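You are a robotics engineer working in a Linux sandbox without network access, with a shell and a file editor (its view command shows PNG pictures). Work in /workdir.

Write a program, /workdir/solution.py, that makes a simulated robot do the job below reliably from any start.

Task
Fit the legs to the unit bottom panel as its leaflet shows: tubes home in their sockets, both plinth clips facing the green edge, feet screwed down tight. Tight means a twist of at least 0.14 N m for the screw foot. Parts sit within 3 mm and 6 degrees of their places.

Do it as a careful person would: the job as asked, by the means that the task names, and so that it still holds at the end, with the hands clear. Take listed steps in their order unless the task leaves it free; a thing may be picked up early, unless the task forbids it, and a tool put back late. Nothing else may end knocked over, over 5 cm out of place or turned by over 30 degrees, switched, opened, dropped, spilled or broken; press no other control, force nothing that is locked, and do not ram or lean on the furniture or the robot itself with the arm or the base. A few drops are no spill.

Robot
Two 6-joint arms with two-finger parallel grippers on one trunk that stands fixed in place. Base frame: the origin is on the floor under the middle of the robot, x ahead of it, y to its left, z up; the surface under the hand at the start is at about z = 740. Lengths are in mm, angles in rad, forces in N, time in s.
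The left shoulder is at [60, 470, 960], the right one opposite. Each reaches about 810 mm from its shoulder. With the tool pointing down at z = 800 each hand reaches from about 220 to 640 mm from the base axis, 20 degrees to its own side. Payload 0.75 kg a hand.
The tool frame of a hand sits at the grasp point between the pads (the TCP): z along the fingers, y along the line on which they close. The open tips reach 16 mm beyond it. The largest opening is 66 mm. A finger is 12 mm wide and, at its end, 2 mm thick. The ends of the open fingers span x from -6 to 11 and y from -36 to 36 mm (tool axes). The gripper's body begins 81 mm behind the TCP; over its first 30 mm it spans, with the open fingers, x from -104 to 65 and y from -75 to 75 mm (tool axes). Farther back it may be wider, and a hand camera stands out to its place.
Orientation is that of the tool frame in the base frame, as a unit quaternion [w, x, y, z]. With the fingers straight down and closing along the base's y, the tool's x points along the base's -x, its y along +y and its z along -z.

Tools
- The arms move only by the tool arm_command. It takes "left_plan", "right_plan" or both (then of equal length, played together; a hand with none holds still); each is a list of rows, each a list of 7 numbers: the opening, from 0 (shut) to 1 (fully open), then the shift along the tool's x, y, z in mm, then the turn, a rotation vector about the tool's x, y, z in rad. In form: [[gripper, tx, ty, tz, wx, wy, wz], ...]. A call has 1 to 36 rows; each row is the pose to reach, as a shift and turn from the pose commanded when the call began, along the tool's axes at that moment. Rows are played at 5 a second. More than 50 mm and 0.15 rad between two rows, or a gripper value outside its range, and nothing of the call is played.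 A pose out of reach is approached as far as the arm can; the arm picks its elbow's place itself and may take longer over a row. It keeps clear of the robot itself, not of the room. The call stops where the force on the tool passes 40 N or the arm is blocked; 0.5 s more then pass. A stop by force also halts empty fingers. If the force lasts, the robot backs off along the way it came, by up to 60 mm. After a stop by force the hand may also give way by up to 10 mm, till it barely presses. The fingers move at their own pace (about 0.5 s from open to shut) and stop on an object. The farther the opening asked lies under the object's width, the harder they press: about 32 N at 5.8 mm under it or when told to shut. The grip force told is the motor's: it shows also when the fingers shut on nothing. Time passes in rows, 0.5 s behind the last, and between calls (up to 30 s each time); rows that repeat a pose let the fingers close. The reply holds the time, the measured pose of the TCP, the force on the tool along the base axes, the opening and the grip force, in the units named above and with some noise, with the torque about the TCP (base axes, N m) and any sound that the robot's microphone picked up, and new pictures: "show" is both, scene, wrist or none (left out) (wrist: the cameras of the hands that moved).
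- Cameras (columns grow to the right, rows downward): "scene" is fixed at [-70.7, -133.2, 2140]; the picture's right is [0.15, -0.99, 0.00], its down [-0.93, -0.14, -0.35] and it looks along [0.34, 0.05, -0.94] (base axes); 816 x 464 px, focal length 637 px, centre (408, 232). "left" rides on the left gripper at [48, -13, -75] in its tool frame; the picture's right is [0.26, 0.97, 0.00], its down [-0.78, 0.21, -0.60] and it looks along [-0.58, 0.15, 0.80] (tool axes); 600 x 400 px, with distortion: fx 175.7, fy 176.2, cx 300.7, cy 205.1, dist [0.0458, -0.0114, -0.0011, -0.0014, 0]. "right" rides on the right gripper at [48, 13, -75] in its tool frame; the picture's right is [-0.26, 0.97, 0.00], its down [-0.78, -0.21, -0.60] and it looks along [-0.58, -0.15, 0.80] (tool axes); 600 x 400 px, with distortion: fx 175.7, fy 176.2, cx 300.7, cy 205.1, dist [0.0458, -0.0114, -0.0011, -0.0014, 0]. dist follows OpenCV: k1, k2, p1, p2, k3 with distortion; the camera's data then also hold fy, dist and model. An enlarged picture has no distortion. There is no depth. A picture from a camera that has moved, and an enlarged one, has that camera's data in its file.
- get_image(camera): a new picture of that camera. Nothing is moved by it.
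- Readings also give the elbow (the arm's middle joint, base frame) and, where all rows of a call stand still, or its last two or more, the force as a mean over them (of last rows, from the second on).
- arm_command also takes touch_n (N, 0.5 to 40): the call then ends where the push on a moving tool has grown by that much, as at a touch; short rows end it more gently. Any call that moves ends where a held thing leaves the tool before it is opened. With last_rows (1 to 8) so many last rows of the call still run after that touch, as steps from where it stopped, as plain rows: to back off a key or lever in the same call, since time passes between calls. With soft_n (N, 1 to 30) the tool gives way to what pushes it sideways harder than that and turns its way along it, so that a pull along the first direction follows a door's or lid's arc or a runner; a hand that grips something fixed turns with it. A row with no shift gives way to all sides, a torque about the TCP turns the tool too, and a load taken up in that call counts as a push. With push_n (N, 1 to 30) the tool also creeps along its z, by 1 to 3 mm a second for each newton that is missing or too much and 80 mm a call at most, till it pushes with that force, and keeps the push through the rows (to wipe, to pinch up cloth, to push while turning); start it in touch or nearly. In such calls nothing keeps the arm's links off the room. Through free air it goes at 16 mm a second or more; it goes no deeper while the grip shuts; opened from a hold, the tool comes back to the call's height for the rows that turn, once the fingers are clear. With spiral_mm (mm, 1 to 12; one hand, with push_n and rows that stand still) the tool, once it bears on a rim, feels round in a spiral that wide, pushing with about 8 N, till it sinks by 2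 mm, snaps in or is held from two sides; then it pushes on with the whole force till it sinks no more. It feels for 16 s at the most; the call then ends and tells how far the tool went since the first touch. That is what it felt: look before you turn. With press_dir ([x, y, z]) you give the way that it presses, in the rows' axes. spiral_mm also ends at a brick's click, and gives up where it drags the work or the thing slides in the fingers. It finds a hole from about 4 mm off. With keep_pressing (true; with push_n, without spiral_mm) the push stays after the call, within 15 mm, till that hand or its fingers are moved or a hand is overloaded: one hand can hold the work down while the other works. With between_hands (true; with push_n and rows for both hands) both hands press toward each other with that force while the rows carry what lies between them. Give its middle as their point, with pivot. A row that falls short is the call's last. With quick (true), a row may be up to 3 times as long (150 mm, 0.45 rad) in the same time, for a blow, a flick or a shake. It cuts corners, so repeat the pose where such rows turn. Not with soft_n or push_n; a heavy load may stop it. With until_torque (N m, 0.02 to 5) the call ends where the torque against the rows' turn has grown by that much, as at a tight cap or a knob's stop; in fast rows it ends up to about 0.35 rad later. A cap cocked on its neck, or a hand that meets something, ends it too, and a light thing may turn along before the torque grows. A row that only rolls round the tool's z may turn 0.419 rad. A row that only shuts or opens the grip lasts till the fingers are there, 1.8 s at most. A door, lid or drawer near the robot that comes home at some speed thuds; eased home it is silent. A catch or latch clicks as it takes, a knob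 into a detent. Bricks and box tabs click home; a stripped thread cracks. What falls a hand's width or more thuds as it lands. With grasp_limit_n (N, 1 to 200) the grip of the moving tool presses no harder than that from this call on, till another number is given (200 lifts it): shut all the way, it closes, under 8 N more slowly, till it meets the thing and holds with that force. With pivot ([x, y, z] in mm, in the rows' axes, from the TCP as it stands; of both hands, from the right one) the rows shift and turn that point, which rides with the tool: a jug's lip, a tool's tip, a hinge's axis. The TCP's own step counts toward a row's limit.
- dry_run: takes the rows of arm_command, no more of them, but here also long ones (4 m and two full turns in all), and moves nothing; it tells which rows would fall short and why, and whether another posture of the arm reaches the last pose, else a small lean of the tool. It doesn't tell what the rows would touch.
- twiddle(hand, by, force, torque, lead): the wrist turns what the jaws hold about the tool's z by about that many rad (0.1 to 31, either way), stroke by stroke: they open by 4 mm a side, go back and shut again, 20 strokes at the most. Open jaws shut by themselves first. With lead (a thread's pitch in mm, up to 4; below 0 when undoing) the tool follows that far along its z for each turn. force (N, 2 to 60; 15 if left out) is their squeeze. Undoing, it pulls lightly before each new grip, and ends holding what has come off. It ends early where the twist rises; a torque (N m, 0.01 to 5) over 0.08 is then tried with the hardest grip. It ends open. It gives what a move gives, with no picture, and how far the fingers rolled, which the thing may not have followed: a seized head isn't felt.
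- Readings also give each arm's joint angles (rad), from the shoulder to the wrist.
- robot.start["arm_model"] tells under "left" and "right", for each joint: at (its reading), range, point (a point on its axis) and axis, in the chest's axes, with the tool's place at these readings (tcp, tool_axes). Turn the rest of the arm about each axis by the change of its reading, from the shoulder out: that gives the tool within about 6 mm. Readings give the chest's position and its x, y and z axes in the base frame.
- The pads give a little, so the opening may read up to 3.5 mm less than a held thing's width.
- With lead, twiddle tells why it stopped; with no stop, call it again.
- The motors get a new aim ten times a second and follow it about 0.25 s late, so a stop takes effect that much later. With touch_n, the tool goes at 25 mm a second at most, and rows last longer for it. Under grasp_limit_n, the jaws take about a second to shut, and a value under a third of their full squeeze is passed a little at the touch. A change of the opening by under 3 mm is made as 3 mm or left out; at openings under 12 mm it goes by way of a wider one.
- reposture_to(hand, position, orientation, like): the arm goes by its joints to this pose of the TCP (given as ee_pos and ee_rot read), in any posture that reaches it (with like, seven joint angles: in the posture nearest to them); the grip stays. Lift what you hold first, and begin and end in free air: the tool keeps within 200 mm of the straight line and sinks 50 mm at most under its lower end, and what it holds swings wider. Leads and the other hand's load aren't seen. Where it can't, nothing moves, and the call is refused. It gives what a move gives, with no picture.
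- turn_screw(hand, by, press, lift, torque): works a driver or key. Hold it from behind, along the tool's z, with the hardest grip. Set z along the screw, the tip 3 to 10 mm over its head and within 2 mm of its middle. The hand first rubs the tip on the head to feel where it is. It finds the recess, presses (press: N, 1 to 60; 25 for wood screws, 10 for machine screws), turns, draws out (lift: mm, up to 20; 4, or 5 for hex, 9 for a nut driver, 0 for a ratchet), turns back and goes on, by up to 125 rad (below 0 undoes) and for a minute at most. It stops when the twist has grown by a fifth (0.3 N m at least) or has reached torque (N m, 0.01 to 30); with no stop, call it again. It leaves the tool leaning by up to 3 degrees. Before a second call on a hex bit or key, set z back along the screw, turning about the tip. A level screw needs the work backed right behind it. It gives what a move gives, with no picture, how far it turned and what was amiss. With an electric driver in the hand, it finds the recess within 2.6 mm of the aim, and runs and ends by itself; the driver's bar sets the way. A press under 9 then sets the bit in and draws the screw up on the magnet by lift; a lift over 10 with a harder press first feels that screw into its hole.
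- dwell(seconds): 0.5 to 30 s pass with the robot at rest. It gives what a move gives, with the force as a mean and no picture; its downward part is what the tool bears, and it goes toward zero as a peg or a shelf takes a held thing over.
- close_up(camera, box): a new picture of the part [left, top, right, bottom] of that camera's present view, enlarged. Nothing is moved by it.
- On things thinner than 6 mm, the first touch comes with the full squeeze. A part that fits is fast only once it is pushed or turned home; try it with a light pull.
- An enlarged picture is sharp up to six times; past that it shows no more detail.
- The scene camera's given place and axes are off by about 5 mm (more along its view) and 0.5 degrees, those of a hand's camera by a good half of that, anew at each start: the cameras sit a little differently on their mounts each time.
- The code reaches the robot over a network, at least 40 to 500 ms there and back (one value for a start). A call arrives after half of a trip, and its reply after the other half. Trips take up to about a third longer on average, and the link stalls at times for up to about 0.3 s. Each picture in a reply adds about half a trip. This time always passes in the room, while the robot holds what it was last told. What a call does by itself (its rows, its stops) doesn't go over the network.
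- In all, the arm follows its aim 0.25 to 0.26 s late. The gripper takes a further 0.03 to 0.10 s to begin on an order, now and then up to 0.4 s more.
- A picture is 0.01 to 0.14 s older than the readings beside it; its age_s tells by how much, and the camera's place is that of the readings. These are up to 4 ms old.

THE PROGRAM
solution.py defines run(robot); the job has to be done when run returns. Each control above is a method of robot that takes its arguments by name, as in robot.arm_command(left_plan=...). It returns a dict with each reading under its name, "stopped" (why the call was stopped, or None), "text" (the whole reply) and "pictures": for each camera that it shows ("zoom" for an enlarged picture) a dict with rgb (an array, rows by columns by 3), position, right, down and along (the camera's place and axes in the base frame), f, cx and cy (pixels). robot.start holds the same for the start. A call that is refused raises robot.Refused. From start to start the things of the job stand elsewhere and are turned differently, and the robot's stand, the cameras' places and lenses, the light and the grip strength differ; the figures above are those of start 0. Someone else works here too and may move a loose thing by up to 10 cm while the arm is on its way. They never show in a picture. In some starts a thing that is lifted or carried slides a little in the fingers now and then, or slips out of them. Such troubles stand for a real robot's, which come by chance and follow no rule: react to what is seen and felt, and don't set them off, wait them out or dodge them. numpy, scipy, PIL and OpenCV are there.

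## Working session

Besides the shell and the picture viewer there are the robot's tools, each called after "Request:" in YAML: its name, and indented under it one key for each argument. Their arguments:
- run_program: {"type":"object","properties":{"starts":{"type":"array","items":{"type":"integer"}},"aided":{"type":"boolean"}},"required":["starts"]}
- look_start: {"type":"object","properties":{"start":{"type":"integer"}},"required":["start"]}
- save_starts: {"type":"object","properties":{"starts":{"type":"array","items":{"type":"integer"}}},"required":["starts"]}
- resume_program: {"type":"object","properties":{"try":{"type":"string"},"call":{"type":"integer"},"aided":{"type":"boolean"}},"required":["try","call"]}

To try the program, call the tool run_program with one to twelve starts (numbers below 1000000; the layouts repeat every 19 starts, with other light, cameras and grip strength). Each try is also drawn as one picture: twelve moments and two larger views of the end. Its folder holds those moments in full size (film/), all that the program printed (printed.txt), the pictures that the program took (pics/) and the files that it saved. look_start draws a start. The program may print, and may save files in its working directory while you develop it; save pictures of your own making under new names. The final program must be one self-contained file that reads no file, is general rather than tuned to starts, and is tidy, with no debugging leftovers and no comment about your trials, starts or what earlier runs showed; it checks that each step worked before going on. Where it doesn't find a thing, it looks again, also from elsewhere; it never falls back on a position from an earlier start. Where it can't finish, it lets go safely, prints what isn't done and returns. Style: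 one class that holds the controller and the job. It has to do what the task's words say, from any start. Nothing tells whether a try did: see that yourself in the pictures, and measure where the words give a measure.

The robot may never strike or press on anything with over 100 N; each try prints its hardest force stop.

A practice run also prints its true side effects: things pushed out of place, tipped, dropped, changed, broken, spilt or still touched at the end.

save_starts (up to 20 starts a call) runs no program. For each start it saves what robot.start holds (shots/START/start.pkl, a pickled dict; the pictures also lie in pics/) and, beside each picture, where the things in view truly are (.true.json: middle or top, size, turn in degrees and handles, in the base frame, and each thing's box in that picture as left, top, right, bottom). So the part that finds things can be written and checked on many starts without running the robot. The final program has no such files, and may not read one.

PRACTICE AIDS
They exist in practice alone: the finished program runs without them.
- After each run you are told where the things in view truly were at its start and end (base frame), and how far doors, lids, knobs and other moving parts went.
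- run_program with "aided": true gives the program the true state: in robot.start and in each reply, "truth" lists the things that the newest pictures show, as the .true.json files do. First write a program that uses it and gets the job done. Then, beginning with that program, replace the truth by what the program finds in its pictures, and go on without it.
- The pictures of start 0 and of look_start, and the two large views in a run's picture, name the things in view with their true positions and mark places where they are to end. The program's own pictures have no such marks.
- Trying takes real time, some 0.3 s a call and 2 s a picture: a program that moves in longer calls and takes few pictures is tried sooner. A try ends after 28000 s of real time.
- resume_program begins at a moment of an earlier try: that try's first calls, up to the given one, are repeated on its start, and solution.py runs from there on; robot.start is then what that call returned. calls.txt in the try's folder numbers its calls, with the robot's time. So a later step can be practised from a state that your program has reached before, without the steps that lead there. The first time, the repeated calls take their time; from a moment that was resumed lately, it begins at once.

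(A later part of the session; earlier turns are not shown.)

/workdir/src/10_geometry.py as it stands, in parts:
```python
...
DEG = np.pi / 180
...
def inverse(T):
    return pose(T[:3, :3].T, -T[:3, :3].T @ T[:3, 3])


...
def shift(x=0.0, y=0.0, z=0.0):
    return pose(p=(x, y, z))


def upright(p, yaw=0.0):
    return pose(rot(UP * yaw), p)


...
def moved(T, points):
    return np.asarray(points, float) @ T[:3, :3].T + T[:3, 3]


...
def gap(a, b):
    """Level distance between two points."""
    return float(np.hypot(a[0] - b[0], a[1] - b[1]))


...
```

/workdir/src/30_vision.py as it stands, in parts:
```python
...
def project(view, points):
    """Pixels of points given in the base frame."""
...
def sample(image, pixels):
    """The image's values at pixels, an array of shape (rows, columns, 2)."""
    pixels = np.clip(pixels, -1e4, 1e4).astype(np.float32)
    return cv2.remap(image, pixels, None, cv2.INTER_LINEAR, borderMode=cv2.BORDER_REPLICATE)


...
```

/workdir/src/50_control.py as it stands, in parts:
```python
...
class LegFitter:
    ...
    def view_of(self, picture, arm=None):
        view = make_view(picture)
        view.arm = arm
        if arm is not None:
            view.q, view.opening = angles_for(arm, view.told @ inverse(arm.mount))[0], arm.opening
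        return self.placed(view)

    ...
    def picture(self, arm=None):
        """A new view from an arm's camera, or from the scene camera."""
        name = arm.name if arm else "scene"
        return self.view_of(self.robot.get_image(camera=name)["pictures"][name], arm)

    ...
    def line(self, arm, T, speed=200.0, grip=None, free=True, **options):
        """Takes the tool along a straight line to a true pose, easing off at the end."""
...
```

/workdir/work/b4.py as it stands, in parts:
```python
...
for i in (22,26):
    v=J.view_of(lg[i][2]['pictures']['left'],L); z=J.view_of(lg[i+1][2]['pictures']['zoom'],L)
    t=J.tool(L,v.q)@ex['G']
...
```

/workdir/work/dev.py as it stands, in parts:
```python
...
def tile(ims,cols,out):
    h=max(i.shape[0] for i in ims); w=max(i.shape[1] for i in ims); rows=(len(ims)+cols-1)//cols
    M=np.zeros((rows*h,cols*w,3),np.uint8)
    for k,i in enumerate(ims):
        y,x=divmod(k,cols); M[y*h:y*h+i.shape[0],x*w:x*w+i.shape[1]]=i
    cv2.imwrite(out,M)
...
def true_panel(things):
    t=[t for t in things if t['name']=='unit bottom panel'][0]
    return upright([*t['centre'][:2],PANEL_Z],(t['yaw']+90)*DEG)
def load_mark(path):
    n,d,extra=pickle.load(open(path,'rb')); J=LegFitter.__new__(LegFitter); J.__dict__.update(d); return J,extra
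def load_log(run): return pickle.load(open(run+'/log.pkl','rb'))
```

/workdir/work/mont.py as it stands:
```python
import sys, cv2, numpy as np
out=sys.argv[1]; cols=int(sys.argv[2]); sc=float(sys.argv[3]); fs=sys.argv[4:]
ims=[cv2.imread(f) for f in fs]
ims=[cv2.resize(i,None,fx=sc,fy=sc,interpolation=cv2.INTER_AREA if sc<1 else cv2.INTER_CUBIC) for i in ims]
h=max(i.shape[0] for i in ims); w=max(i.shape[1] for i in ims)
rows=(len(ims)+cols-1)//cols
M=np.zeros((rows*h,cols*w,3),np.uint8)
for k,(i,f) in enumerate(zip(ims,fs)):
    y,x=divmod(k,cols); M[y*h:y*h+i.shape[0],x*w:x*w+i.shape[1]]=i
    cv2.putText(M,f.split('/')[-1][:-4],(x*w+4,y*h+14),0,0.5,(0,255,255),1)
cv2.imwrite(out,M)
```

Request:
run_program:
  starts: [19,20,21,22,23,24,25,26,27,28,29,30]
  aided: true

```text
start 19: the program ran to its end; ended at 31 s after 20 calls; force stops 0; side effects: none; picture: runs/014_start19/film.png
truly, at the start (base frame, mm): unit bottom panel middle [425.0, -23.0, 773.0], turned -90.0 degrees; leg tube middle [542.0, 307.0, 797.0], turned 64.0 degrees; leg tube middle [405.0, 202.0, 797.0], turned -90.0 degrees; leg tube middle [409.0, 335.0, 797.0], turned -166.0 degrees; leg tube middle [515.0, 364.0, 797.0], turned 95.0 degrees; plinth clip middle [330.0, 310.0, 765.0], turned -143.0 degrees; plinth clip middle [332.0, 218.0, 765.0], turned -155.0 degrees; screw foot middle [285.0, -290.0, 771.0], turned 4.0 degrees; screw foot middle [415.0, -410.0, 771.0], turned -111.0 degrees; screw foot middle [512.0, -260.0, 771.0], turned 7.0 degrees; screw foot middle [504.0, -403.0, 771.0], turned 79.0 degrees; unit legs kit board middle [415.0, -23.0, 758.0], turned -90.0 degrees; unit legs leaflet middle [682.0, 87.0, 873.0], turned -90.0 degrees
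truly, at the end (base frame, mm): unit bottom panel middle [425.0, -23.0, 773.0], turned -90.0 degrees; leg tube middle [542.0, 307.0, 797.0], turned 64.0 degrees; leg tube middle [405.0, 202.0, 797.0], turned -90.0 degrees; leg tube middle [409.0, 335.0, 797.0], turned -166.0 degrees; leg tube middle [515.0, 364.0, 797.0], turned 95.0 degrees; plinth clip middle [330.0, 310.0, 765.0], turned -143.0 degrees; plinth clip middle [332.0, 218.0, 765.0], turned -155.0 degrees; screw foot middle [285.0, -290.0, 771.0], turned 4.0 degrees; screw foot middle [415.0, -410.0, 771.0], turned -111.0 degrees; screw foot middle [504.0, -403.0, 771.0], turned 79.0 degrees; unit legs kit board middle [415.0, -23.0, 758.0], turned -90.0 degrees; unit legs leaflet middle [682.0, 87.0, 873.0], turned -90.0 degrees
truly, parts that move: brown mailer right inner wall turns from 90 (shut) to 0 (open) degrees: 0 at the start, 0 to 0 on the way, 0 at the end; brown mailer right wall top turns from 90 (shut) to 0 (open) degrees: 0 at the start, 0 to 0 on the way, 0 at the end; brown mailer right front ear turns from 90 (shut) to 0 (open) degrees: -0 at the start, -0 to -0 on the way, -0 at the end; brown mailer right outer wall turns from 90 (shut) to 0 (open) degrees: -0 at the start, -0 to -0 on the way, -0 at the end; brown mailer right back ear turns from 90 (shut) to 0 (open) degrees: 0 at the start, 0 to 0 on the way, 0 at the end

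start 20: the program ran to its end; ended at 44 s after 20 calls; force stops 0; side effects: none; picture: runs/014_start20/film.png
truly, at the start (base frame, mm): unit bottom panel middle [404.0, 145.0, 773.0], turned -90.0 degrees; leg tube middle [305.0, 421.0, 797.0], turned -87.0 degrees; leg tube middle [521.0, 530.0, 797.0], turned -126.0 degrees; leg tube middle [250.0, 385.0, 797.0], turned -99.0 degrees; leg tube middle [608.0, 464.0, 757.0], turned -88.0 degrees; plinth clip middle [348.0, 544.0, 765.0], turned -74.0 degrees; plinth clip middle [425.0, 515.0, 765.0], turned -69.0 degrees; screw foot middle [293.0, -246.0, 771.0], turned 113.0 degrees; screw foot middle [441.0, -249.0, 771.0], turned -174.0 degrees; screw foot middle [261.0, -77.0, 771.0], turned 11.0 degrees; screw foot middle [525.0, -118.0, 771.0], turned -78.0 degrees; unit legs kit board middle [395.0, 145.0, 758.0], turned -90.0 degrees; unit legs leaflet middle [664.0, 178.0, 873.0], turned -92.0 degrees
truly, at the end (base frame, mm): unit bottom panel middle [404.0, 145.0, 773.0], turned -90.0 degrees; leg tube middle [305.0, 421.0, 797.0], turned -87.0 degrees; leg tube middle [521.0, 530.0, 797.0], turned -126.0 degrees; leg tube middle [250.0, 385.0, 797.0], turned -99.0 degrees; leg tube middle [608.0, 464.0, 757.0], turned -88.0 degrees; plinth clip middle [348.0, 544.0, 765.0], turned -74.0 degrees; plinth clip middle [425.0, 515.0, 765.0], turned -69.0 degrees; screw foot middle [293.0, -246.0, 771.0], turned 113.0 degrees; screw foot middle [441.0, -249.0, 771.0], turned -174.0 degrees; screw foot middle [261.0, -77.0, 771.0], turned 11.0 degrees; screw foot middle [525.0, -118.0, 771.0], turned -78.0 degrees; unit legs kit board middle [395.0, 145.0, 758.0], turned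 -90.0 degrees; unit legs leaflet middle [664.0, 178.0, 873.0], turned -92.0 degrees

start 21: the program ran to its end; ended at 34 s after 20 calls; force stops 0; side effects: none; picture: runs/014_start21/film.png
truly, at the start (base frame, mm): unit bottom panel middle [423.0, 142.0, 773.0], turned -90.0 degrees; leg tube middle [357.0, 519.0, 797.0], turned -168.0 degrees; leg tube middle [402.0, 367.0, 797.0], turned -90.0 degrees; leg tube middle [539.0, 461.0, 797.0], turned -37.0 degrees; leg tube middle [487.0, 367.0, 797.0], turned -90.0 degrees; plinth clip middle [519.0, 537.0, 765.0], turned 42.0 degrees; plinth clip middle [324.0, 451.0, 765.0], turned -171.0 degrees; screw foot middle [389.0, -268.0, 771.0], turned 9.0 degrees; screw foot middle [309.0, -129.0, 772.0], turned -63.0 degrees; screw foot middle [507.0, -175.0, 771.0], turned 112.0 degrees; screw foot middle [310.0, -257.0, 771.0], turned 103.0 degrees; unit legs kit board middle [413.0, 142.0, 758.0], turned -90.0 degrees
truly, at the end (base frame, mm): unit bottom panel middle [423.0, 142.0, 773.0], turned -90.0 degrees; leg tube middle [357.0, 519.0, 797.0], turned -168.0 degrees; leg tube middle [402.0, 367.0, 797.0], turned -90.0 degrees; leg tube middle [539.0, 461.0, 797.0], turned -37.0 degrees; leg tube middle [487.0, 367.0, 797.0], turned -90.0 degrees; plinth clip middle [519.0, 537.0, 765.0], turned 42.0 degrees; plinth clip middle [324.0, 451.0, 765.0], turned -171.0 degrees; screw foot middle [389.0, -268.0, 771.0], turned 9.0 degrees; screw foot middle [309.0, -129.0, 772.0], turned -63.0 degrees; screw foot middle [507.0, -175.0, 771.0], turned 112.0 degrees; screw foot middle [310.0, -257.0, 771.0], turned 103.0 degrees; unit legs kit board middle [413.0, 142.0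, 758.0], turned -90.0 degrees; unit legs leaflet middle [702.0, 185.0, 873.0], turned -96.0 degrees

start 22: the program ran to its end; ended at 34 s after 20 calls; force stops 0; side effects: none; picture: runs/014_start22/film.png
truly, at the start (base frame, mm): unit bottom panel middle [430.0, -5.0, 773.0], turned -91.0 degrees; leg tube middle [293.0, 369.0, 797.0], turned 106.0 degrees; leg tube middle [413.0, 220.0, 797.0], turned -91.0 degrees; leg tube middle [550.0, 374.0, 797.0], turned 132.0 degrees; leg tube middle [356.0, 291.0, 797.0], turned -138.0 degrees; plinth clip middle [371.0, 391.0, 765.0], turned 99.0 degrees; plinth clip middle [287.0, 197.0, 765.0], turned 74.0 degrees; screw foot middle [320.0, -401.0, 771.0], turned -82.0 degrees; screw foot middle [533.0, -232.0, 771.0], turned -110.0 degrees; screw foot middle [392.0, -362.0, 772.0], turned 100.0 degrees; screw foot middle [528.0, -362.0, 771.0], turned -113.0 degrees; unit legs kit board middle [421.0, -5.0, 758.0], turned -91.0 degrees; unit legs leaflet middle [699.0, 7.0, 873.0], turned -90.0 degrees
truly, at the end (base frame, mm): unit bottom panel middle [430.0, -5.0, 773.0], turned -91.0 degrees; leg tube middle [293.0, 369.0, 797.0], turned 106.0 degrees; leg tube middle [413.0, 220.0, 797.0], turned -91.0 degrees; leg tube middle [550.0, 374.0, 797.0], turned 132.0 degrees; leg tube middle [356.0, 291.0, 797.0], turned -138.0 degrees; plinth clip middle [371.0, 391.0, 765.0], turned 99.0 degrees; plinth clip middle [287.0, 197.0, 765.0], turned 74.0 degrees; screw foot middle [320.0, -401.0, 771.0], turned -82.0 degrees; screw foot middle [533.0, -232.0, 771.0], turned -110.0 degrees; screw foot middle [392.0, -362.0, 772.0], turned 100.0 degrees; screw foot middle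 [528.0, -362.0, 771.0], turned -113.0 degrees; unit legs kit board middle [421.0, -5.0, 758.0], turned -91.0 degrees; unit legs leaflet middle [699.0, 7.0, 873.0], turned -90.0 degrees
truly, parts that move: brown mailer right inner wall turns from 90 (shut) to 0 (open) degrees: 0 at the start, 0 to 0 on the way, 0 at the end; brown mailer right wall top turns from 90 (shut) to 0 (open) degrees: 0 at the start, 0 to 0 on the way, 0 at the end; brown mailer right front ear turns from 90 (shut) to 0 (open) degrees: -0 at the start, -0 to -0 on the way, -0 at the end; brown mailer right outer wall turns from 90 (shut) to 0 (open) degrees: -0 at the start, -0 to -0 on the way, -0 at the end

start 23: the program ran to its end; ended at 33 s after 20 calls; force stops 0; side effects: none; picture: runs/014_start23/film.png
truly, at the start (base frame, mm): unit bottom panel middle [380.0, 24.0, 773.0], turned 87.0 degrees; leg tube middle [437.0, 220.0, 797.0], turned 93.0 degrees; leg tube middle [511.0, 246.0, 797.0], turned -120.0 degrees; leg tube middle [522.0, 362.0, 797.0], turned 76.0 degrees; leg tube middle [249.0, 375.0, 797.0], turned 128.0 degrees; plinth clip middle [428.0, 429.0, 765.0], turned 141.0 degrees; plinth clip middle [295.0, 305.0, 765.0], turned -74.0 degrees; screw foot middle [316.0, -173.0, 773.0], turned -91.0 degrees; screw foot middle [301.0, -315.0, 771.0], turned -108.0 degrees; screw foot middle [500.0, -254.0, 771.0], turned -115.0 degrees; screw foot middle [390.0, -306.0, 772.0], turned -177.0 degrees; unit legs kit board middle [380.0, 51.0, 758.0], turned -91.0 degrees; unit legs leaflet middle [693.0, -49.0, 873.0], turned -101.0 degrees
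truly, at the end (base frame, mm): unit bottom panel middle [380.0, 24.0, 773.0], turned 87.0 degrees; leg tube middle [437.0, 220.0, 797.0], turned 93.0 degrees; leg tube middle [511.0, 246.0, 797.0], turned -120.0 degrees; leg tube middle [522.0, 362.0, 797.0], turned 76.0 degrees; leg tube middle [249.0, 375.0, 797.0], turned 128.0 degrees; plinth clip middle [295.0, 305.0, 765.0], turned -74.0 degrees; screw foot middle [316.0, -173.0, 773.0], turned -91.0 degrees; screw foot middle [301.0, -315.0, 771.0], turned -108.0 degrees; screw foot middle [500.0, -254.0, 771.0], turned -115.0 degrees; screw foot middle [390.0, -306.0, 772.0], turned -177.0 degrees; unit legs kit board middle [380.0, 51.0, 758.0], turned -91.0 degrees; unit legs leaflet middle [693.0, -49.0, 873.0], turned -101.0 degrees
truly, parts that move: brown mailer right inner wall turns from 90 (shut) to 0 (open) degrees: 0 at the start, 0 to 0 on the way, 0 at the end; brown mailer right wall top turns from 90 (shut) to 0 (open) degrees: 0 at the start, 0 to 0 on the way, 0 at the end; brown mailer right outer wall turns from 90 (shut) to 0 (open) degrees: -0 at the start, -0 to -0 on the way, -0 at the end; brown mailer right front ear turns from 90 (shut) to 0 (open) degrees: -0 at the start, -0 to -0 on the way, -0 at the end

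start 24: the program ran to its end; ended at 34 s after 20 calls; force stops 0; side effects: none; picture: runs/014_start24/film.png
truly, at the start (base frame, mm): unit bottom panel middle [354.0, 45.0, 773.0], turned -90.0 degrees; leg tube middle [228.0, 424.0, 797.0], turned -163.0 degrees; leg tube middle [586.0, 298.0, 757.0], turned -93.0 degrees; leg tube middle [291.0, 419.0, 797.0], turned 118.0 degrees; leg tube middle [420.0, 270.0, 797.0], turned -90.0 degrees; plinth clip middle [260.0, 313.0, 765.0], turned 8.0 degrees; plinth clip middle [399.0, 417.0, 765.0], turned -16.0 degrees; screw foot middle [482.0, -214.0, 771.0], turned -166.0 degrees; screw foot middle [250.0, -316.0, 772.0], turned -95.0 degrees; screw foot middle [285.0, -180.0, 773.0], turned 58.0 degrees; screw foot middle [399.0, -362.0, 771.0], turned -61.0 degrees; unit legs kit board middle [345.0, 45.0, 758.0], turned -90.0 degrees; unit legs leaflet middle [641.0, 58.0, 873.0], turned -88.0 degrees
truly, at the end (base frame, mm): unit bottom panel middle [354.0, 45.0, 773.0], turned -90.0 degrees; leg tube middle [228.0, 424.0, 797.0], turned -163.0 degrees; leg tube middle [586.0, 298.0, 757.0], turned -93.0 degrees; leg tube middle [291.0, 419.0, 797.0], turned 118.0 degrees; leg tube middle [420.0, 270.0, 797.0], turned -90.0 degrees; plinth clip middle [260.0, 313.0, 765.0], turned 8.0 degrees; screw foot middle [482.0, -214.0, 771.0], turned -166.0 degrees; screw foot middle [250.0, -316.0, 772.0], turned -95.0 degrees; screw foot middle [285.0, -180.0, 773.0], turned 58.0 degrees; screw foot middle [399.0, -362.0, 771.0], turned -61.0 degrees; unit legs kit board middle [345.0, 45.0, 758.0], turned -90.0 degrees; unit legs leaflet middle [641.0, 58.0, 873.0], turned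 -88.0 degrees
truly, parts that move: brown mailer right inner wall turns from 90 (shut) to 0 (open) degrees: 0 at the start, 0 to 0 on the way, 0 at the end; brown mailer right wall top turns from 90 (shut) to 0 (open) degrees: 0 at the start, 0 to 0 on the way, 0 at the end; brown mailer right outer wall turns from 90 (shut) to 0 (open) degrees: -0 at the start, -0 to -0 on the way, -0 at the end

start 25: the program ran to its end; ended at 34 s after 20 calls; force stops 0; side effects: none; picture: runs/014_start25/film.png
truly, at the start (base frame, mm): unit bottom panel middle [498.0, 26.0, 773.0], turned -90.0 degrees; leg tube middle [562.0, 250.0, 797.0], turned -117.0 degrees; leg tube middle [616.0, 332.0, 797.0], turned 82.0 degrees; leg tube middle [440.0, 407.0, 797.0], turned 162.0 degrees; leg tube middle [343.0, 404.0, 797.0], turned -102.0 degrees; plinth clip middle [354.0, 336.0, 765.0], turned -149.0 degrees; plinth clip middle [384.0, 246.0, 765.0], turned -90.0 degrees; screw foot middle [594.0, -269.0, 771.0], turned 121.0 degrees; screw foot middle [443.0, -378.0, 771.0], turned 5.0 degrees; screw foot middle [593.0, -183.0, 771.0], turned 90.0 degrees; screw foot middle [355.0, -345.0, 771.0], turned -12.0 degrees; unit legs kit board middle [489.0, 26.0, 758.0], turned -90.0 degrees
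truly, at the end (base frame, mm): unit bottom panel middle [498.0, 26.0, 773.0], turned -90.0 degrees; leg tube middle [562.0, 250.0, 797.0], turned -117.0 degrees; leg tube middle [616.0, 332.0, 797.0], turned 82.0 degrees; leg tube middle [440.0, 407.0, 797.0], turned 162.0 degrees; leg tube middle [343.0, 404.0, 797.0], turned -102.0 degrees; plinth clip middle [354.0, 336.0, 765.0], turned -149.0 degrees; screw foot middle [594.0, -269.0, 771.0], turned 121.0 degrees; screw foot middle [443.0, -378.0, 771.0], turned 5.0 degrees; screw foot middle [593.0, -183.0, 771.0], turned 90.0 degrees; screw foot middle [355.0, -345.0, 771.0], turned -12.0 degrees; unit legs kit board middle [489.0, 26.0, 758.0], turned -90.0 degrees; unit legs leaflet middle [786.0, 54.0, 873.0], turned -96.0 degrees
truly, parts that move: brown mailer right inner wall turns from 90 (shut) to 0 (open) degrees: 0 at the start, 0 to 0 on the way, 0 at the end; brown mailer right wall top turns from 90 (shut) to 0 (open) degrees: 0 at the start, 0 to 0 on the way, 0 at the end; brown mailer right front ear turns from 90 (shut) to 0 (open) degrees: -0 at the start, -0 to -0 on the way, -0 at the end

start 26: the program ran to its end; ended at 33 s after 20 calls; force stops 0; side effects: none; picture: runs/014_start26/film.png
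truly, at the start (base frame, mm): unit bottom panel middle [492.0, 32.0, 773.0], turned -91.0 degrees; leg tube middle [544.0, 429.0, 797.0], turned 92.0 degrees; leg tube middle [714.0, 309.0, 757.0], turned 91.0 degrees; leg tube middle [714.0, 363.0, 757.0], turned 79.0 degrees; leg tube middle [563.0, 255.0, 797.0], turned -91.0 degrees; plinth clip middle [375.0, 437.0, 765.0], turned 37.0 degrees; plinth clip middle [356.0, 272.0, 765.0], turned 31.0 degrees; screw foot middle [610.0, -252.0, 771.0], turned -45.0 degrees; screw foot middle [384.0, -324.0, 772.0], turned -33.0 degrees; screw foot middle [517.0, -194.0, 773.0], turned -91.0 degrees; screw foot middle [536.0, -335.0, 771.0], turned -102.0 degrees; unit legs kit board middle [483.0, 32.0, 758.0], turned -91.0 degrees
truly, at the end (base frame, mm): unit bottom panel middle [492.0, 32.0, 773.0], turned -91.0 degrees; leg tube middle [544.0, 429.0, 797.0], turned 92.0 degrees; leg tube middle [714.0, 309.0, 757.0], turned 91.0 degrees; leg tube middle [714.0, 363.0, 757.0], turned 79.0 degrees; leg tube middle [563.0, 255.0, 797.0], turned -91.0 degrees; plinth clip middle [375.0, 437.0, 765.0], turned 37.0 degrees; plinth clip middle [356.0, 272.0, 765.0], turned 31.0 degrees; screw foot middle [610.0, -252.0, 771.0], turned -45.0 degrees; screw foot middle [384.0, -324.0, 772.0], turned -33.0 degrees; screw foot middle [517.0, -194.0, 773.0], turned -91.0 degrees; screw foot middle [536.0, -335.0, 771.0], turned -102.0 degrees; unit legs kit board middle [483.0, 32.0, 758.0], turned -91.0 degrees; unit legs leaflet middle [789.0, -13.0, 873.0], turned -98.0 degrees
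truly, parts that move: brown mailer right inner wall turns from 90 (shut) to 0 (open) degrees: 0 at the start, 0 to 0 on the way, 0 at the end; brown mailer right wall top turns from 90 (shut) to 0 (open) degrees: 0 at the start, 0 to 0 on the way, 0 at the end; brown mailer right front ear turns from 90 (shut) to 0 (open) degrees: -0 at the start, -0 to -0 on the way, -0 at the end

start 27: the program ran to its end; ended at 35 s after 20 calls; force stops 0; side effects: none; picture: runs/014_start27/film.png
truly, at the start (base frame, mm): unit bottom panel middle [440.0, 6.0, 773.0], turned -89.0 degrees; leg tube middle [326.0, 392.0, 797.0], turned 166.0 degrees; leg tube middle [561.0, 375.0, 797.0], turned -64.0 degrees; leg tube middle [653.0, 325.0, 757.0], turned -83.0 degrees; leg tube middle [466.0, 376.0, 797.0], turned -15.0 degrees; plinth clip middle [306.0, 304.0, 765.0], turned 58.0 degrees; plinth clip middle [340.0, 215.0, 765.0], turned -68.0 degrees; screw foot middle [549.0, -225.0, 771.0], turned -173.0 degrees; screw foot middle [436.0, -372.0, 771.0], turned 50.0 degrees; screw foot middle [534.0, -341.0, 771.0], turned 165.0 degrees; screw foot middle [299.0, -330.0, 771.0], turned 74.0 degrees; unit legs kit board middle [430.0, 6.0, 758.0], turned -89.0 degrees; unit legs leaflet middle [733.0, -45.0, 873.0], turned -86.0 degrees
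truly, at the end (base frame, mm): unit bottom panel middle [440.0, 6.0, 773.0], turned -89.0 degrees; leg tube middle [326.0, 392.0, 797.0], turned 166.0 degrees; leg tube middle [561.0, 375.0, 797.0], turned -64.0 degrees; leg tube middle [653.0, 325.0, 757.0], turned -83.0 degrees; leg tube middle [466.0, 376.0, 797.0], turned -15.0 degrees; plinth clip middle [306.0, 304.0, 765.0], turned 58.0 degrees; plinth clip middle [340.0, 215.0, 765.0], turned -68.0 degrees; screw foot middle [549.0, -225.0, 771.0], turned -173.0 degrees; screw foot middle [436.0, -372.0, 771.0], turned 50.0 degrees; screw foot middle [534.0, -341.0, 771.0], turned 165.0 degrees; screw foot middle [299.0, -330.0, 771.0], turned 74.0 degrees; unit legs kit board middle [430.0, 6.0, 758.0], turned -89.0 degrees; unit legs leaflet middle [733.0, -45.0, 873.0], turned -86.0 degrees
truly, parts that move: brown mailer right inner wall turns from 90 (shut) to 0 (open) degrees: 0 at the start, 0 to 0 on the way, 0 at the end; brown mailer right wall top turns from 90 (shut) to 0 (open) degrees: 0 at the start, 0 to 0 on the way, 0 at the end; brown mailer right front ear turns from 90 (shut) to 0 (open) degrees: -0 at the start, -0 to -0 on the way, -0 at the end; brown mailer right outer wall turns from 90 (shut) to 0 (open) degrees: -0 at the start, -0 to -0 on the way, -0 at the end

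start 28: the program ran to its end; ended at 32 s after 20 calls; force stops 0; side effects: none; picture: runs/014_start28/film.png
truly, at the start (base frame, mm): unit bottom panel middle [490.0, 17.0, 773.0], turned -89.0 degrees; leg tube middle [363.0, 339.0, 797.0], turned -173.0 degrees; leg tube middle [587.0, 382.0, 797.0], turned -108.0 degrees; leg tube middle [450.0, 404.0, 797.0], turned -35.0 degrees; leg tube middle [699.0, 275.0, 757.0], turned -81.0 degrees; plinth clip middle [375.0, 425.0, 765.0], turned -9.0 degrees; plinth clip middle [342.0, 225.0, 765.0], turned 19.0 degrees; screw foot middle [378.0, -269.0, 771.0], turned 77.0 degrees; screw foot middle [610.0, -352.0, 771.0], turned 154.0 degrees; screw foot middle [490.0, -368.0, 771.0], turned 90.0 degrees; screw foot middle [572.0, -261.0, 772.0], turned -117.0 degrees; unit legs kit board middle [481.0, 17.0, 758.0], turned -89.0 degrees
truly, at the end (base frame, mm): unit bottom panel middle [490.0, 17.0, 773.0], turned -89.0 degrees; leg tube middle [363.0, 339.0, 797.0], turned -173.0 degrees; leg tube middle [587.0, 382.0, 797.0], turned -108.0 degrees; leg tube middle [450.0, 404.0, 797.0], turned -35.0 degrees; leg tube middle [699.0, 275.0, 757.0], turned -81.0 degrees; plinth clip middle [375.0, 425.0, 765.0], turned -9.0 degrees; plinth clip middle [342.0, 225.0, 765.0], turned 19.0 degrees; screw foot middle [378.0, -269.0, 771.0], turned 77.0 degrees; screw foot middle [610.0, -352.0, 771.0], turned 154.0 degrees; screw foot middle [490.0, -368.0, 771.0], turned 90.0 degrees; screw foot middle [572.0, -261.0, 772.0], turned -117.0 degrees; unit legs kit board middle [481.0, 17.0, 758.0], turned -89.0 degrees; unit legs leaflet middle [775.0, -66.0, 873.0], turned -90.0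 degrees
truly, parts that move: brown mailer right inner wall turns from 90 (shut) to 0 (open) degrees: 0 at the start, 0 to 0 on the way, 0 at the end; brown mailer right wall top turns from 90 (shut) to 0 (open) degrees: 0 at the start, 0 to 0 on the way, 0 at the end; brown mailer right front ear turns from 90 (shut) to 0 (open) degrees: -0 at the start, -0 to -0 on the way, -0 at the end

start 29: the program ran to its end; ended at 35 s after 20 calls; force stops 0; side effects: none; picture: runs/014_start29/film.png
truly, at the start (base frame, mm): unit bottom panel middle [496.0, -43.0, 773.0], turned -91.0 degrees; leg tube middle [389.0, 252.0, 797.0], turned 13.0 degrees; leg tube middle [349.0, 166.0, 797.0], turned -85.0 degrees; leg tube middle [520.0, 334.0, 797.0], turned -35.0 degrees; leg tube middle [450.0, 357.0, 797.0], turned -89.0 degrees; plinth clip middle [382.0, 368.0, 765.0], turned -33.0 degrees; plinth clip middle [600.0, 317.0, 765.0], turned 160.0 degrees; screw foot middle [352.0, -403.0, 771.0], turned 179.0 degrees; screw foot middle [350.0, -270.0, 771.0], turned -108.0 degrees; screw foot middle [453.0, -437.0, 771.0], turned -161.0 degrees; screw foot middle [606.0, -358.0, 771.0], turned 63.0 degrees; unit legs kit board middle [487.0, -43.0, 758.0], turned -91.0 degrees
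truly, at the end (base frame, mm): unit bottom panel middle [496.0, -43.0, 773.0], turned -91.0 degrees; leg tube middle [389.0, 252.0, 797.0], turned 13.0 degrees; leg tube middle [349.0, 166.0, 797.0], turned -85.0 degrees; leg tube middle [520.0, 334.0, 797.0], turned -35.0 degrees; leg tube middle [450.0, 357.0, 797.0], turned -89.0 degrees; plinth clip middle [382.0, 368.0, 765.0], turned -33.0 degrees; plinth clip middle [600.0, 317.0, 765.0], turned 160.0 degrees; screw foot middle [352.0, -403.0, 771.0], turned 179.0 degrees; screw foot middle [350.0, -270.0, 771.0], turned -108.0 degrees; screw foot middle [453.0, -437.0, 771.0], turned -161.0 degrees; screw foot middle [606.0, -358.0, 771.0], turned 63.0 degrees; unit legs kit board middle [487.0, -43.0, 758.0], turned -91.0 degrees; unit legs leaflet middle [775.0, -131.0, 873.0], turned -86.0 degrees
truly, parts that move: brown mailer right inner wall turns from 90 (shut) to 0 (open) degrees: 0 at the start, 0 to 0 on the way, 0 at the end; brown mailer right front ear turns from 90 (shut) to 0 (open) degrees: -0 at the start, -0 to -0 on the way, -0 at the end; brown mailer right wall top turns from 90 (shut) to 0 (open) degrees: 0 at the start, 0 to 0 on the way, 0 at the end; brown mailer right outer wall turns from 90 (shut) to 0 (open) degrees: -0 at the start, -0 to -0 on the way, -0 at the end

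start 30: the program ran to its end; ended at 35 s after 20 calls; force stops 0; side effects: none; picture: runs/014_start30/film.png
truly, at the start (base frame, mm): unit bottom panel middle [499.0, -36.0, 773.0], turned -91.0 degrees; leg tube middle [535.0, 326.0, 797.0], turned 102.0 degrees; leg tube middle [641.0, 289.0, 797.0], turned 65.0 degrees; leg tube middle [358.0, 365.0, 797.0], turned -64.0 degrees; leg tube middle [427.0, 372.0, 797.0], turned -116.0 degrees; plinth clip middle [365.0, 292.0, 765.0], turned -178.0 degrees; plinth clip middle [376.0, 175.0, 765.0], turned 22.0 degrees; screw foot middle [369.0, -277.0, 771.0], turned 68.0 degrees; screw foot middle [355.0, -362.0, 771.0], turned 58.0 degrees; screw foot middle [572.0, -247.0, 772.0], turned 8.0 degrees; screw foot middle [589.0, -410.0, 771.0], turned -120.0 degrees; unit legs kit board middle [490.0, -36.0, 758.0], turned -91.0 degrees
truly, at the end (base frame, mm): unit bottom panel middle [499.0, -36.0, 773.0], turned -91.0 degrees; leg tube middle [535.0, 326.0, 797.0], turned 102.0 degrees; leg tube middle [641.0, 289.0, 797.0], turned 65.0 degrees; leg tube middle [358.0, 365.0, 797.0], turned -64.0 degrees; plinth clip middle [365.0, 292.0, 765.0], turned -178.0 degrees; plinth clip middle [376.0, 175.0, 765.0], turned 22.0 degrees; screw foot middle [369.0, -277.0, 771.0], turned 68.0 degrees; screw foot middle [355.0, -362.0, 771.0], turned 58.0 degrees; screw foot middle [572.0, -247.0, 772.0], turned 8.0 degrees; screw foot middle [589.0, -410.0, 771.0], turned -120.0 degrees; unit legs kit board middle [490.0, -36.0, 758.0], turned -91.0 degrees; unit legs leaflet middle [788.0, 6.0, 873.0], turned -86.0 degrees
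truly, parts that move: brown mailer right inner wall turns from 90 (shut) to 0 (open) degrees: 0 at the start, 0 to 0 on the way, 0 at the end; brown mailer right front ear turns from 90 (shut) to 0 (open) degrees: -0 at the start, -0 to -0 on the way, -0 at the end; brown mailer right wall top turns from 90 (shut) to 0 (open) degrees: 0 at the start, 0 to 0 on the way, 0 at the end; brown mailer right outer wall turns from 90 (shut) to 0 (open) degrees: -0 at the start, -0 to -0 on the way, -0 at the end
```

```bash
cd /workdir; ls runs; grep -c False runs/014*/log.txt; cat runs/014_start19/log.txt runs/014_start26/log.txt
```

```text
002_start1
003_start0
003_start2
004_start0
004_start2
004_start6
005_start2
006_start0
007_start14
008_start14
009_start14
010_start14
011_start14
012_start14
013_start14
014_start19
014_start20
014_start21
014_start22
014_start23
014_start24
014_start25
014_start26
014_start27
014_start28
014_start29
014_start30
runs/014_start19/log.txt:0
runs/014_start20/log.txt:0
runs/014_start21/log.txt:0
runs/014_start22/log.txt:0
runs/014_start23/log.txt:0
runs/014_start24/log.txt:0
runs/014_start25/log.txt:0
runs/014_start26/log.txt:0
runs/014_start27/log.txt:0
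runs/014_start28/log.txt:0
runs/014_start29/log.txt:0
runs/014_start30/log.txt:0
right 0 True [ 8.7 -2.3 -0.9] [10.7 -1.7  0. ]
right 1 True [-1.3 -0.5 -0.7] [14.1 -2.6  0. ]
right 2 True [-1.7  1.   0.1] [12.1 -4.2  0. ]
right 3 True [-3.   0.7 -0.3] [ 7.8 -4.5  0. ]
left 0 True [-6.8  2.7  1.6] [0.3 1.7 0. ]
left 1 True [ 0.9  2.7 -1.2] [0.7 1.5 0. ]
left 2 True [-0.5  0.1  0.5] [-0.4  2.2  0. ]
left 3 True [-0.9  0.8 -1.2] [-0.8  3.3  0. ]
MARK end 20
right 0 True [7.9 4.9 2.7] [17.5 -3.   0. ]
right 1 True [ 1.1 -2.1 -1. ] [16.9 -2.   0. ]
right 2 True [ 0.5  0.8 -0.2] [15.1 -3.3  0. ]
right 3 True [-2.7 -0.3 -1.4] [14.4 -3.5  0. ]
left 0 True [-0.8 -3.5  4.5] [10.8  0.1  0. ]
left 1 True [-0.4  3.5 -0.8] [10.8  0.1  0. ]
left 2 True [ 1.3  2.7 -0.1] [7.4 2.7 0. ]
left 3 True [-0.9 -1.5 -2.4] [7.1 2.8 0. ]
MARK end 20
```

```bash
cd /workdir; cd runs/014_start26/pics; ls *.png; python3 /workdir/work/mont.py /workdir/work/a.png 3 0.8 $(ls *.png | tail -9)
```

```text
000_left.png
000_right.png
000_scene.png
003_scene.png
005_right.png
008_right.png
010_right.png
013_right.png
017_left.png
019_left.png
022_left.png
024_left.png
```

View /workdir/work/a.png

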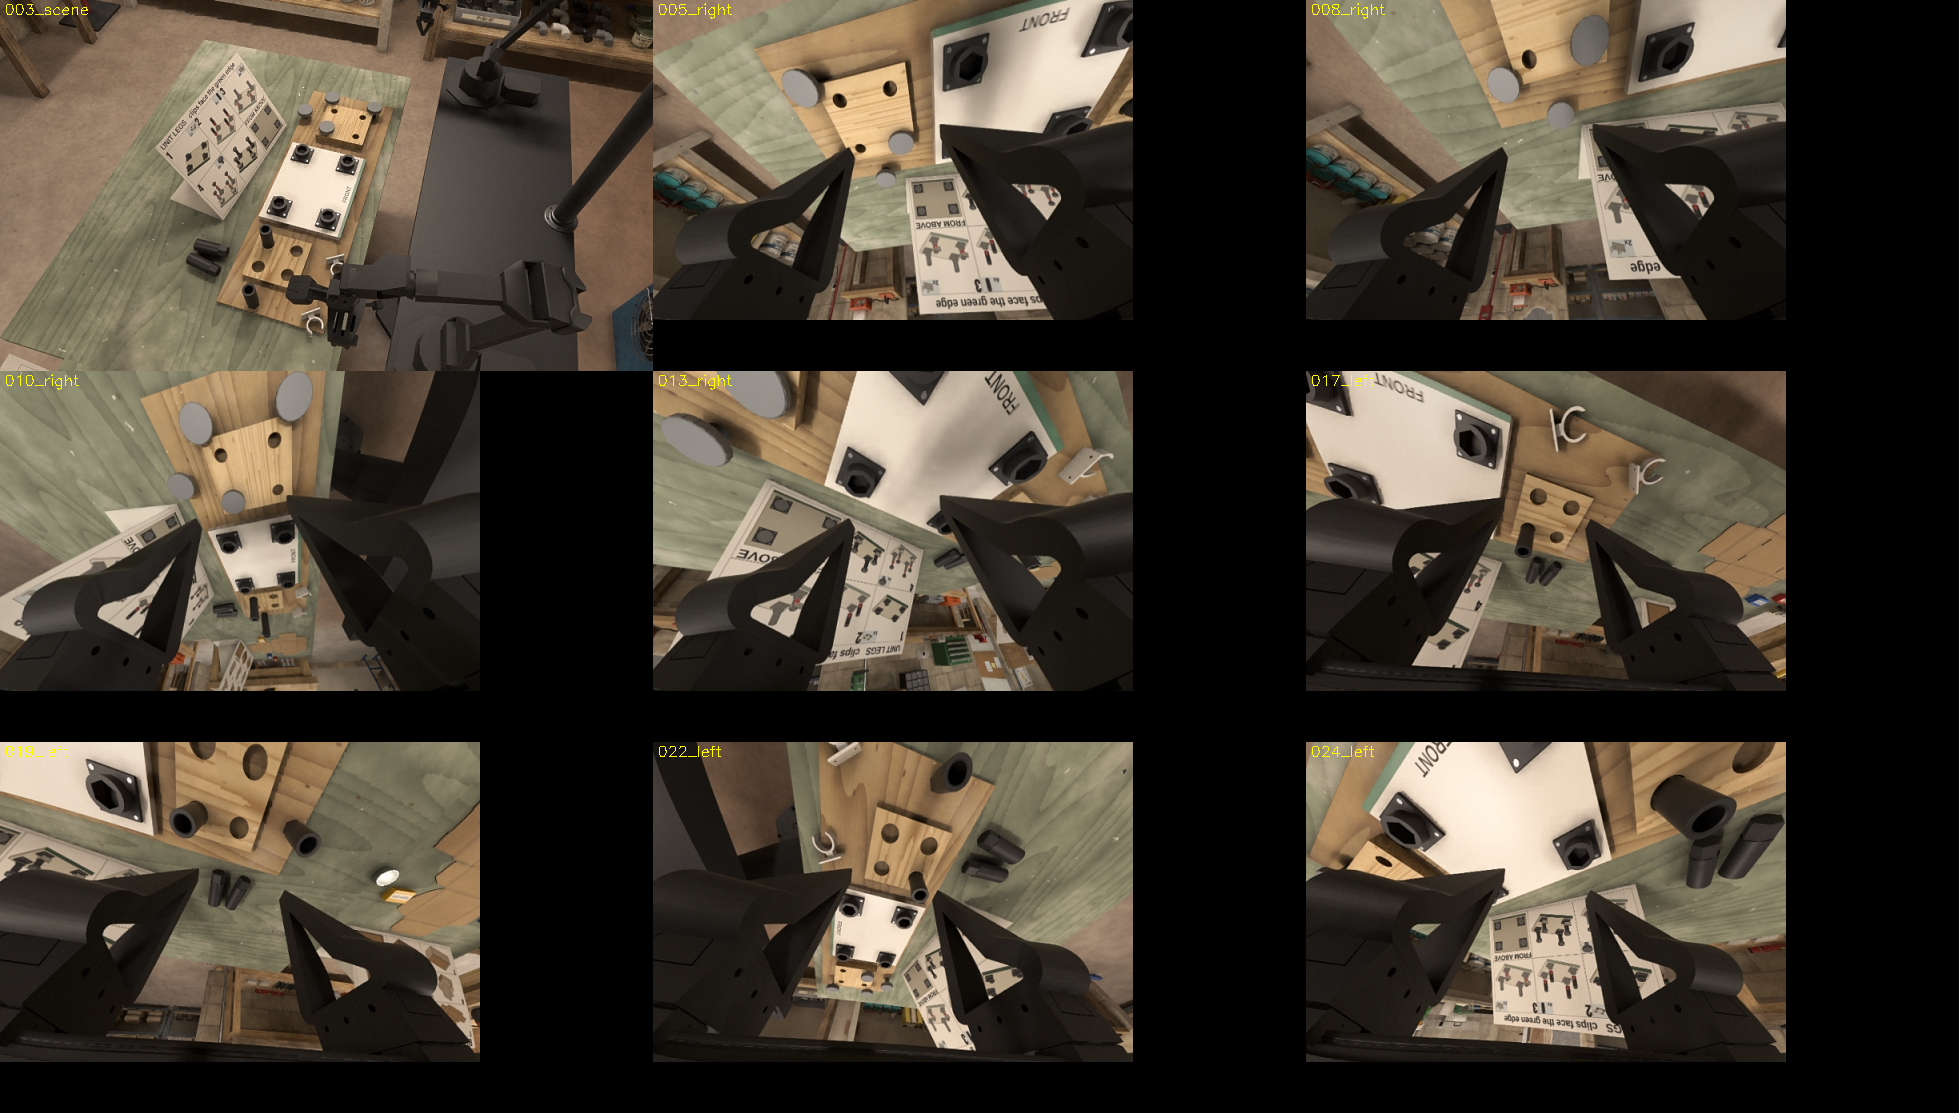

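```bash
cd /workdir; cat >> work/dev.py <<'EOF'
def load_survey(run,mark='mark_end.pkl'):
    J,_=load_mark(run+'/'+mark); lg=load_log(run); views=[]; truth={}
    for i,(n,k,r,snap) in enumerate(lg):
        for t in r.get('truth') or []:
            if not any(t['name']==o['name'] and gap(t['centre'],o['centre'])<5 for o in truth.values()): truth[len(truth)]=t
        if n=='get_image':
            c=k['camera']; a=None if c=='scene' else J.arms[c=='right']
            if a: a.opening=snap['opening'][c=='right']
            views.append(J.view_of(r['pictures'][c],a))
    truth=list(truth.values()); D=J.panel@inverse(true_panel(truth)); D=shift(*(J.panel[:3,3]-true_panel(truth)[:3,3]))
    return J,views,truth,D
def ortho(view,T,x0,x1,y0,y1,res=1.0):
    X,Y=np.meshgrid(np.arange(x1,x0,-res),np.arange(y1,y0,-res),indexing='ij')
    return (sample(view.rgb,project(view,moved(T,np.stack([X,Y,0*X],-1))))[:,:,::-1]**0.8*255).astype(np.uint8).copy()
def grid(im,x0,x1,y0,y1,res,st=20):
    for x in range(int(np.ceil(x0/st))*st,x1,st):
        r=int((x1-x)/res); cv2.line(im,(0,r),(im.shape[1],r),(255,255,0) if x%100 else (0,0,255),1) if x%100==0 else cv2.line(im,(0,r),(12,r),(255,255,0),1); cv2.putText(im,str(x),(12,r+3),0,0.35,(255,255,0))
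    for y in range(int(np.ceil(y0/st))*st,y1,st):
        c=int((y1-y)/res); cv2.line(im,(c,0),(c,im.shape[0] if y%100==0 else 12),(0,0,255),1); cv2.putText(im,str(y),(c-10,22),0,0.33,(255,255,0))
    return im
EOF
cat > work/b5.py <<'EOF'
exec(open('/workdir/work/dev.py').read())
J,views,truth,D=load_survey('runs/014_start19')
b=[t for t in truth if 'board' in t['name']][0]; B=D@upright([*b['centre'][:2],0],(b['yaw']+90)*DEG)
ims=[grid(ortho(views[7],B@shift(z=769),-170,170,130,440,0.5),-170,170,130,440,0.5),grid(ortho(views[3],B@shift(z=777),-170,170,-440,-130,0.5),-170,170,-440,-130,0.5)]
tile(ims,2,'work/a.png')
ims=[]
for s in (19,26,24,21):
    J,views,truth,D=load_survey('runs/014_start%d'%s)
    ims.append(grid(ortho(views[0],shift(z=880),-200,400,-700,700,2.2),-200,400,-700,700,2.2,100))
tile(ims,2,'work/b.png')
EOF
python3 work/b5.py
```

```text
(no output)
```

View /workdir/work/a.png

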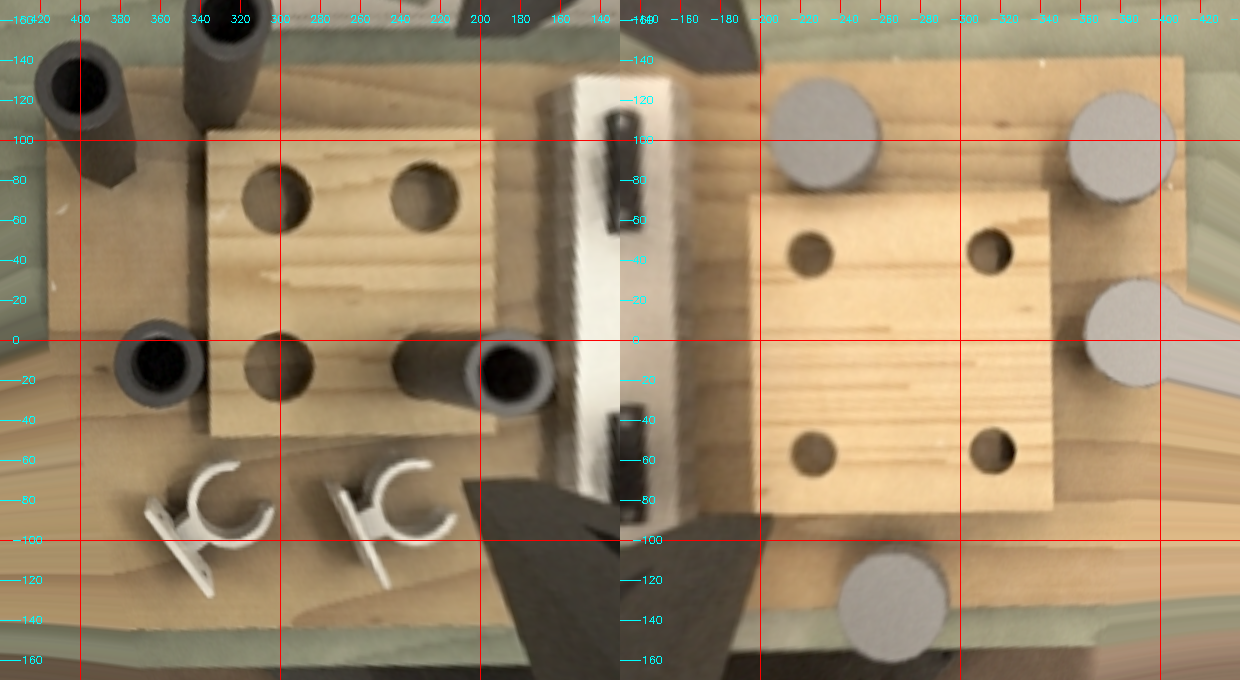

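View /workdir/work/b.png

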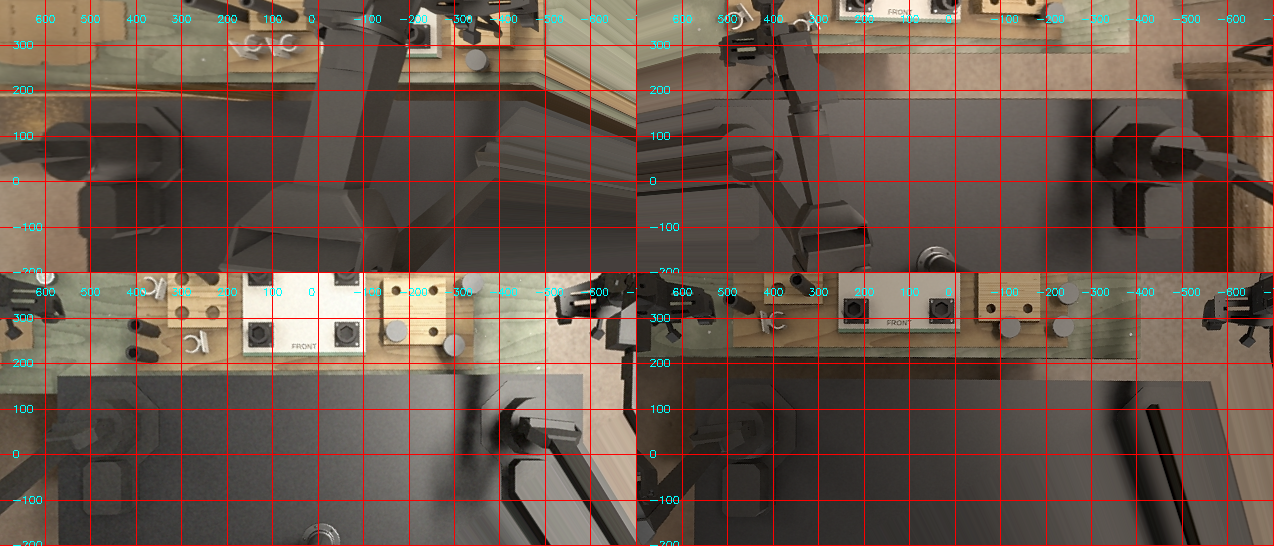

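```bash
cd /workdir; cat > work/b6.py <<'EOF'
exec(open('/workdir/work/dev.py').read())
for s,x in ((19,178),(26,181),(24,175),(21,163)):
    J,views,truth,D=load_survey('runs/014_start%d'%s); c=views[0].T[:3,3]
    print(s,c,[round(c[0]+(x-c[0])*(c[2]-z)/(c[2]-880)) for z in (880,850,820,790,760)])
ims=[]
def tent(T,top=265,depth=96.5):
    return moved(T,[[-depth,-210,0],[-depth,210,0],[0,210,top],[0,-210,top],[-depth,-210,0],[depth,-210,0],[0,-210,top],[0,210,top],[depth,210,0],[-depth,210,0]])
for s,ks in ((26,(0,4,7,8)),(24,(0,8))):
    J,views,truth,D=load_survey('runs/014_start%d'%s)
    b=[t for t in truth if 'leaflet' in t['name']][0]; B=D@upright([*b['centre'][:2],740],(b['yaw']+90)*DEG); print(b)
    for k in ks:
        v=views[k]; im=(v.rgb[:,:,::-1]**0.7*255).astype(np.uint8).copy(); P=tent(B)
        for a,c in zip(P,P[1:]):
            for u in project(v,np.linspace(a,c,40)): cv2.circle(im,(int(u[0]*16),int(u[1]*16)),10,(0,0,255),-1,cv2.LINE_AA,4)
        # plate edge
        for z,col in ((850,(0,255,0)),(790,(255,0,0))):
            for u in project(v,np.linspace([185,-570,z],[185,570,z],90)): cv2.circle(im,(int(u[0]*16),int(u[1]*16)),10,col,-1,cv2.LINE_AA,4)
        ims.append(im[:400,:600])
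tile(ims,3,'work/a.png')
EOF
python3 work/b6.py
```

```text
19 [  86.9  -737.2  1477.55] [178, 183, 187, 192, 196]
26 [ 237.5   811.5  1919.84] [181, 179, 178, 176, 174]
24 [ 101.1   -96.4  1823.31] [175, 177, 180, 182, 184]
21 [ 105.7   14.6 1829.9] [163, 165, 167, 168, 170]
{'name': 'unit legs leaflet', 'centre': [789.0, -13.0, 873.0], 'size': [420.0, 193.0, 265.0], 'yaw': -98.0, 'tilt': 0, 'foot_top_z': [740.0, 1005.0]}Traceback (most recent call last):
  File "/workdir/work/b6.py", line 17, in <module>
    for u in project(v,np.linspace([185,-570,z],[185,570,z],90)): cv2.circle(im,(int(u[0]*16),int(u[1]*16)),10,col,-1,cv2.LINE_AA,4)
                                                                  ~~~~~~~~~~^^^^^^^^^^^^^^^^^^^^^^^^^^^^^^^^^^^^^^^^^^^^^^^^^^^^^^^^
cv2.error: OpenCV(4.12.0) :-1: error: (-5:Bad argument) in function 'circle'
> Overload resolution failed:
>  - Can't parse 'center'. Sequence item with index 0 has a wrong type
>  - Can't parse 'center'. Sequence item with index 0 has a wrong type
```

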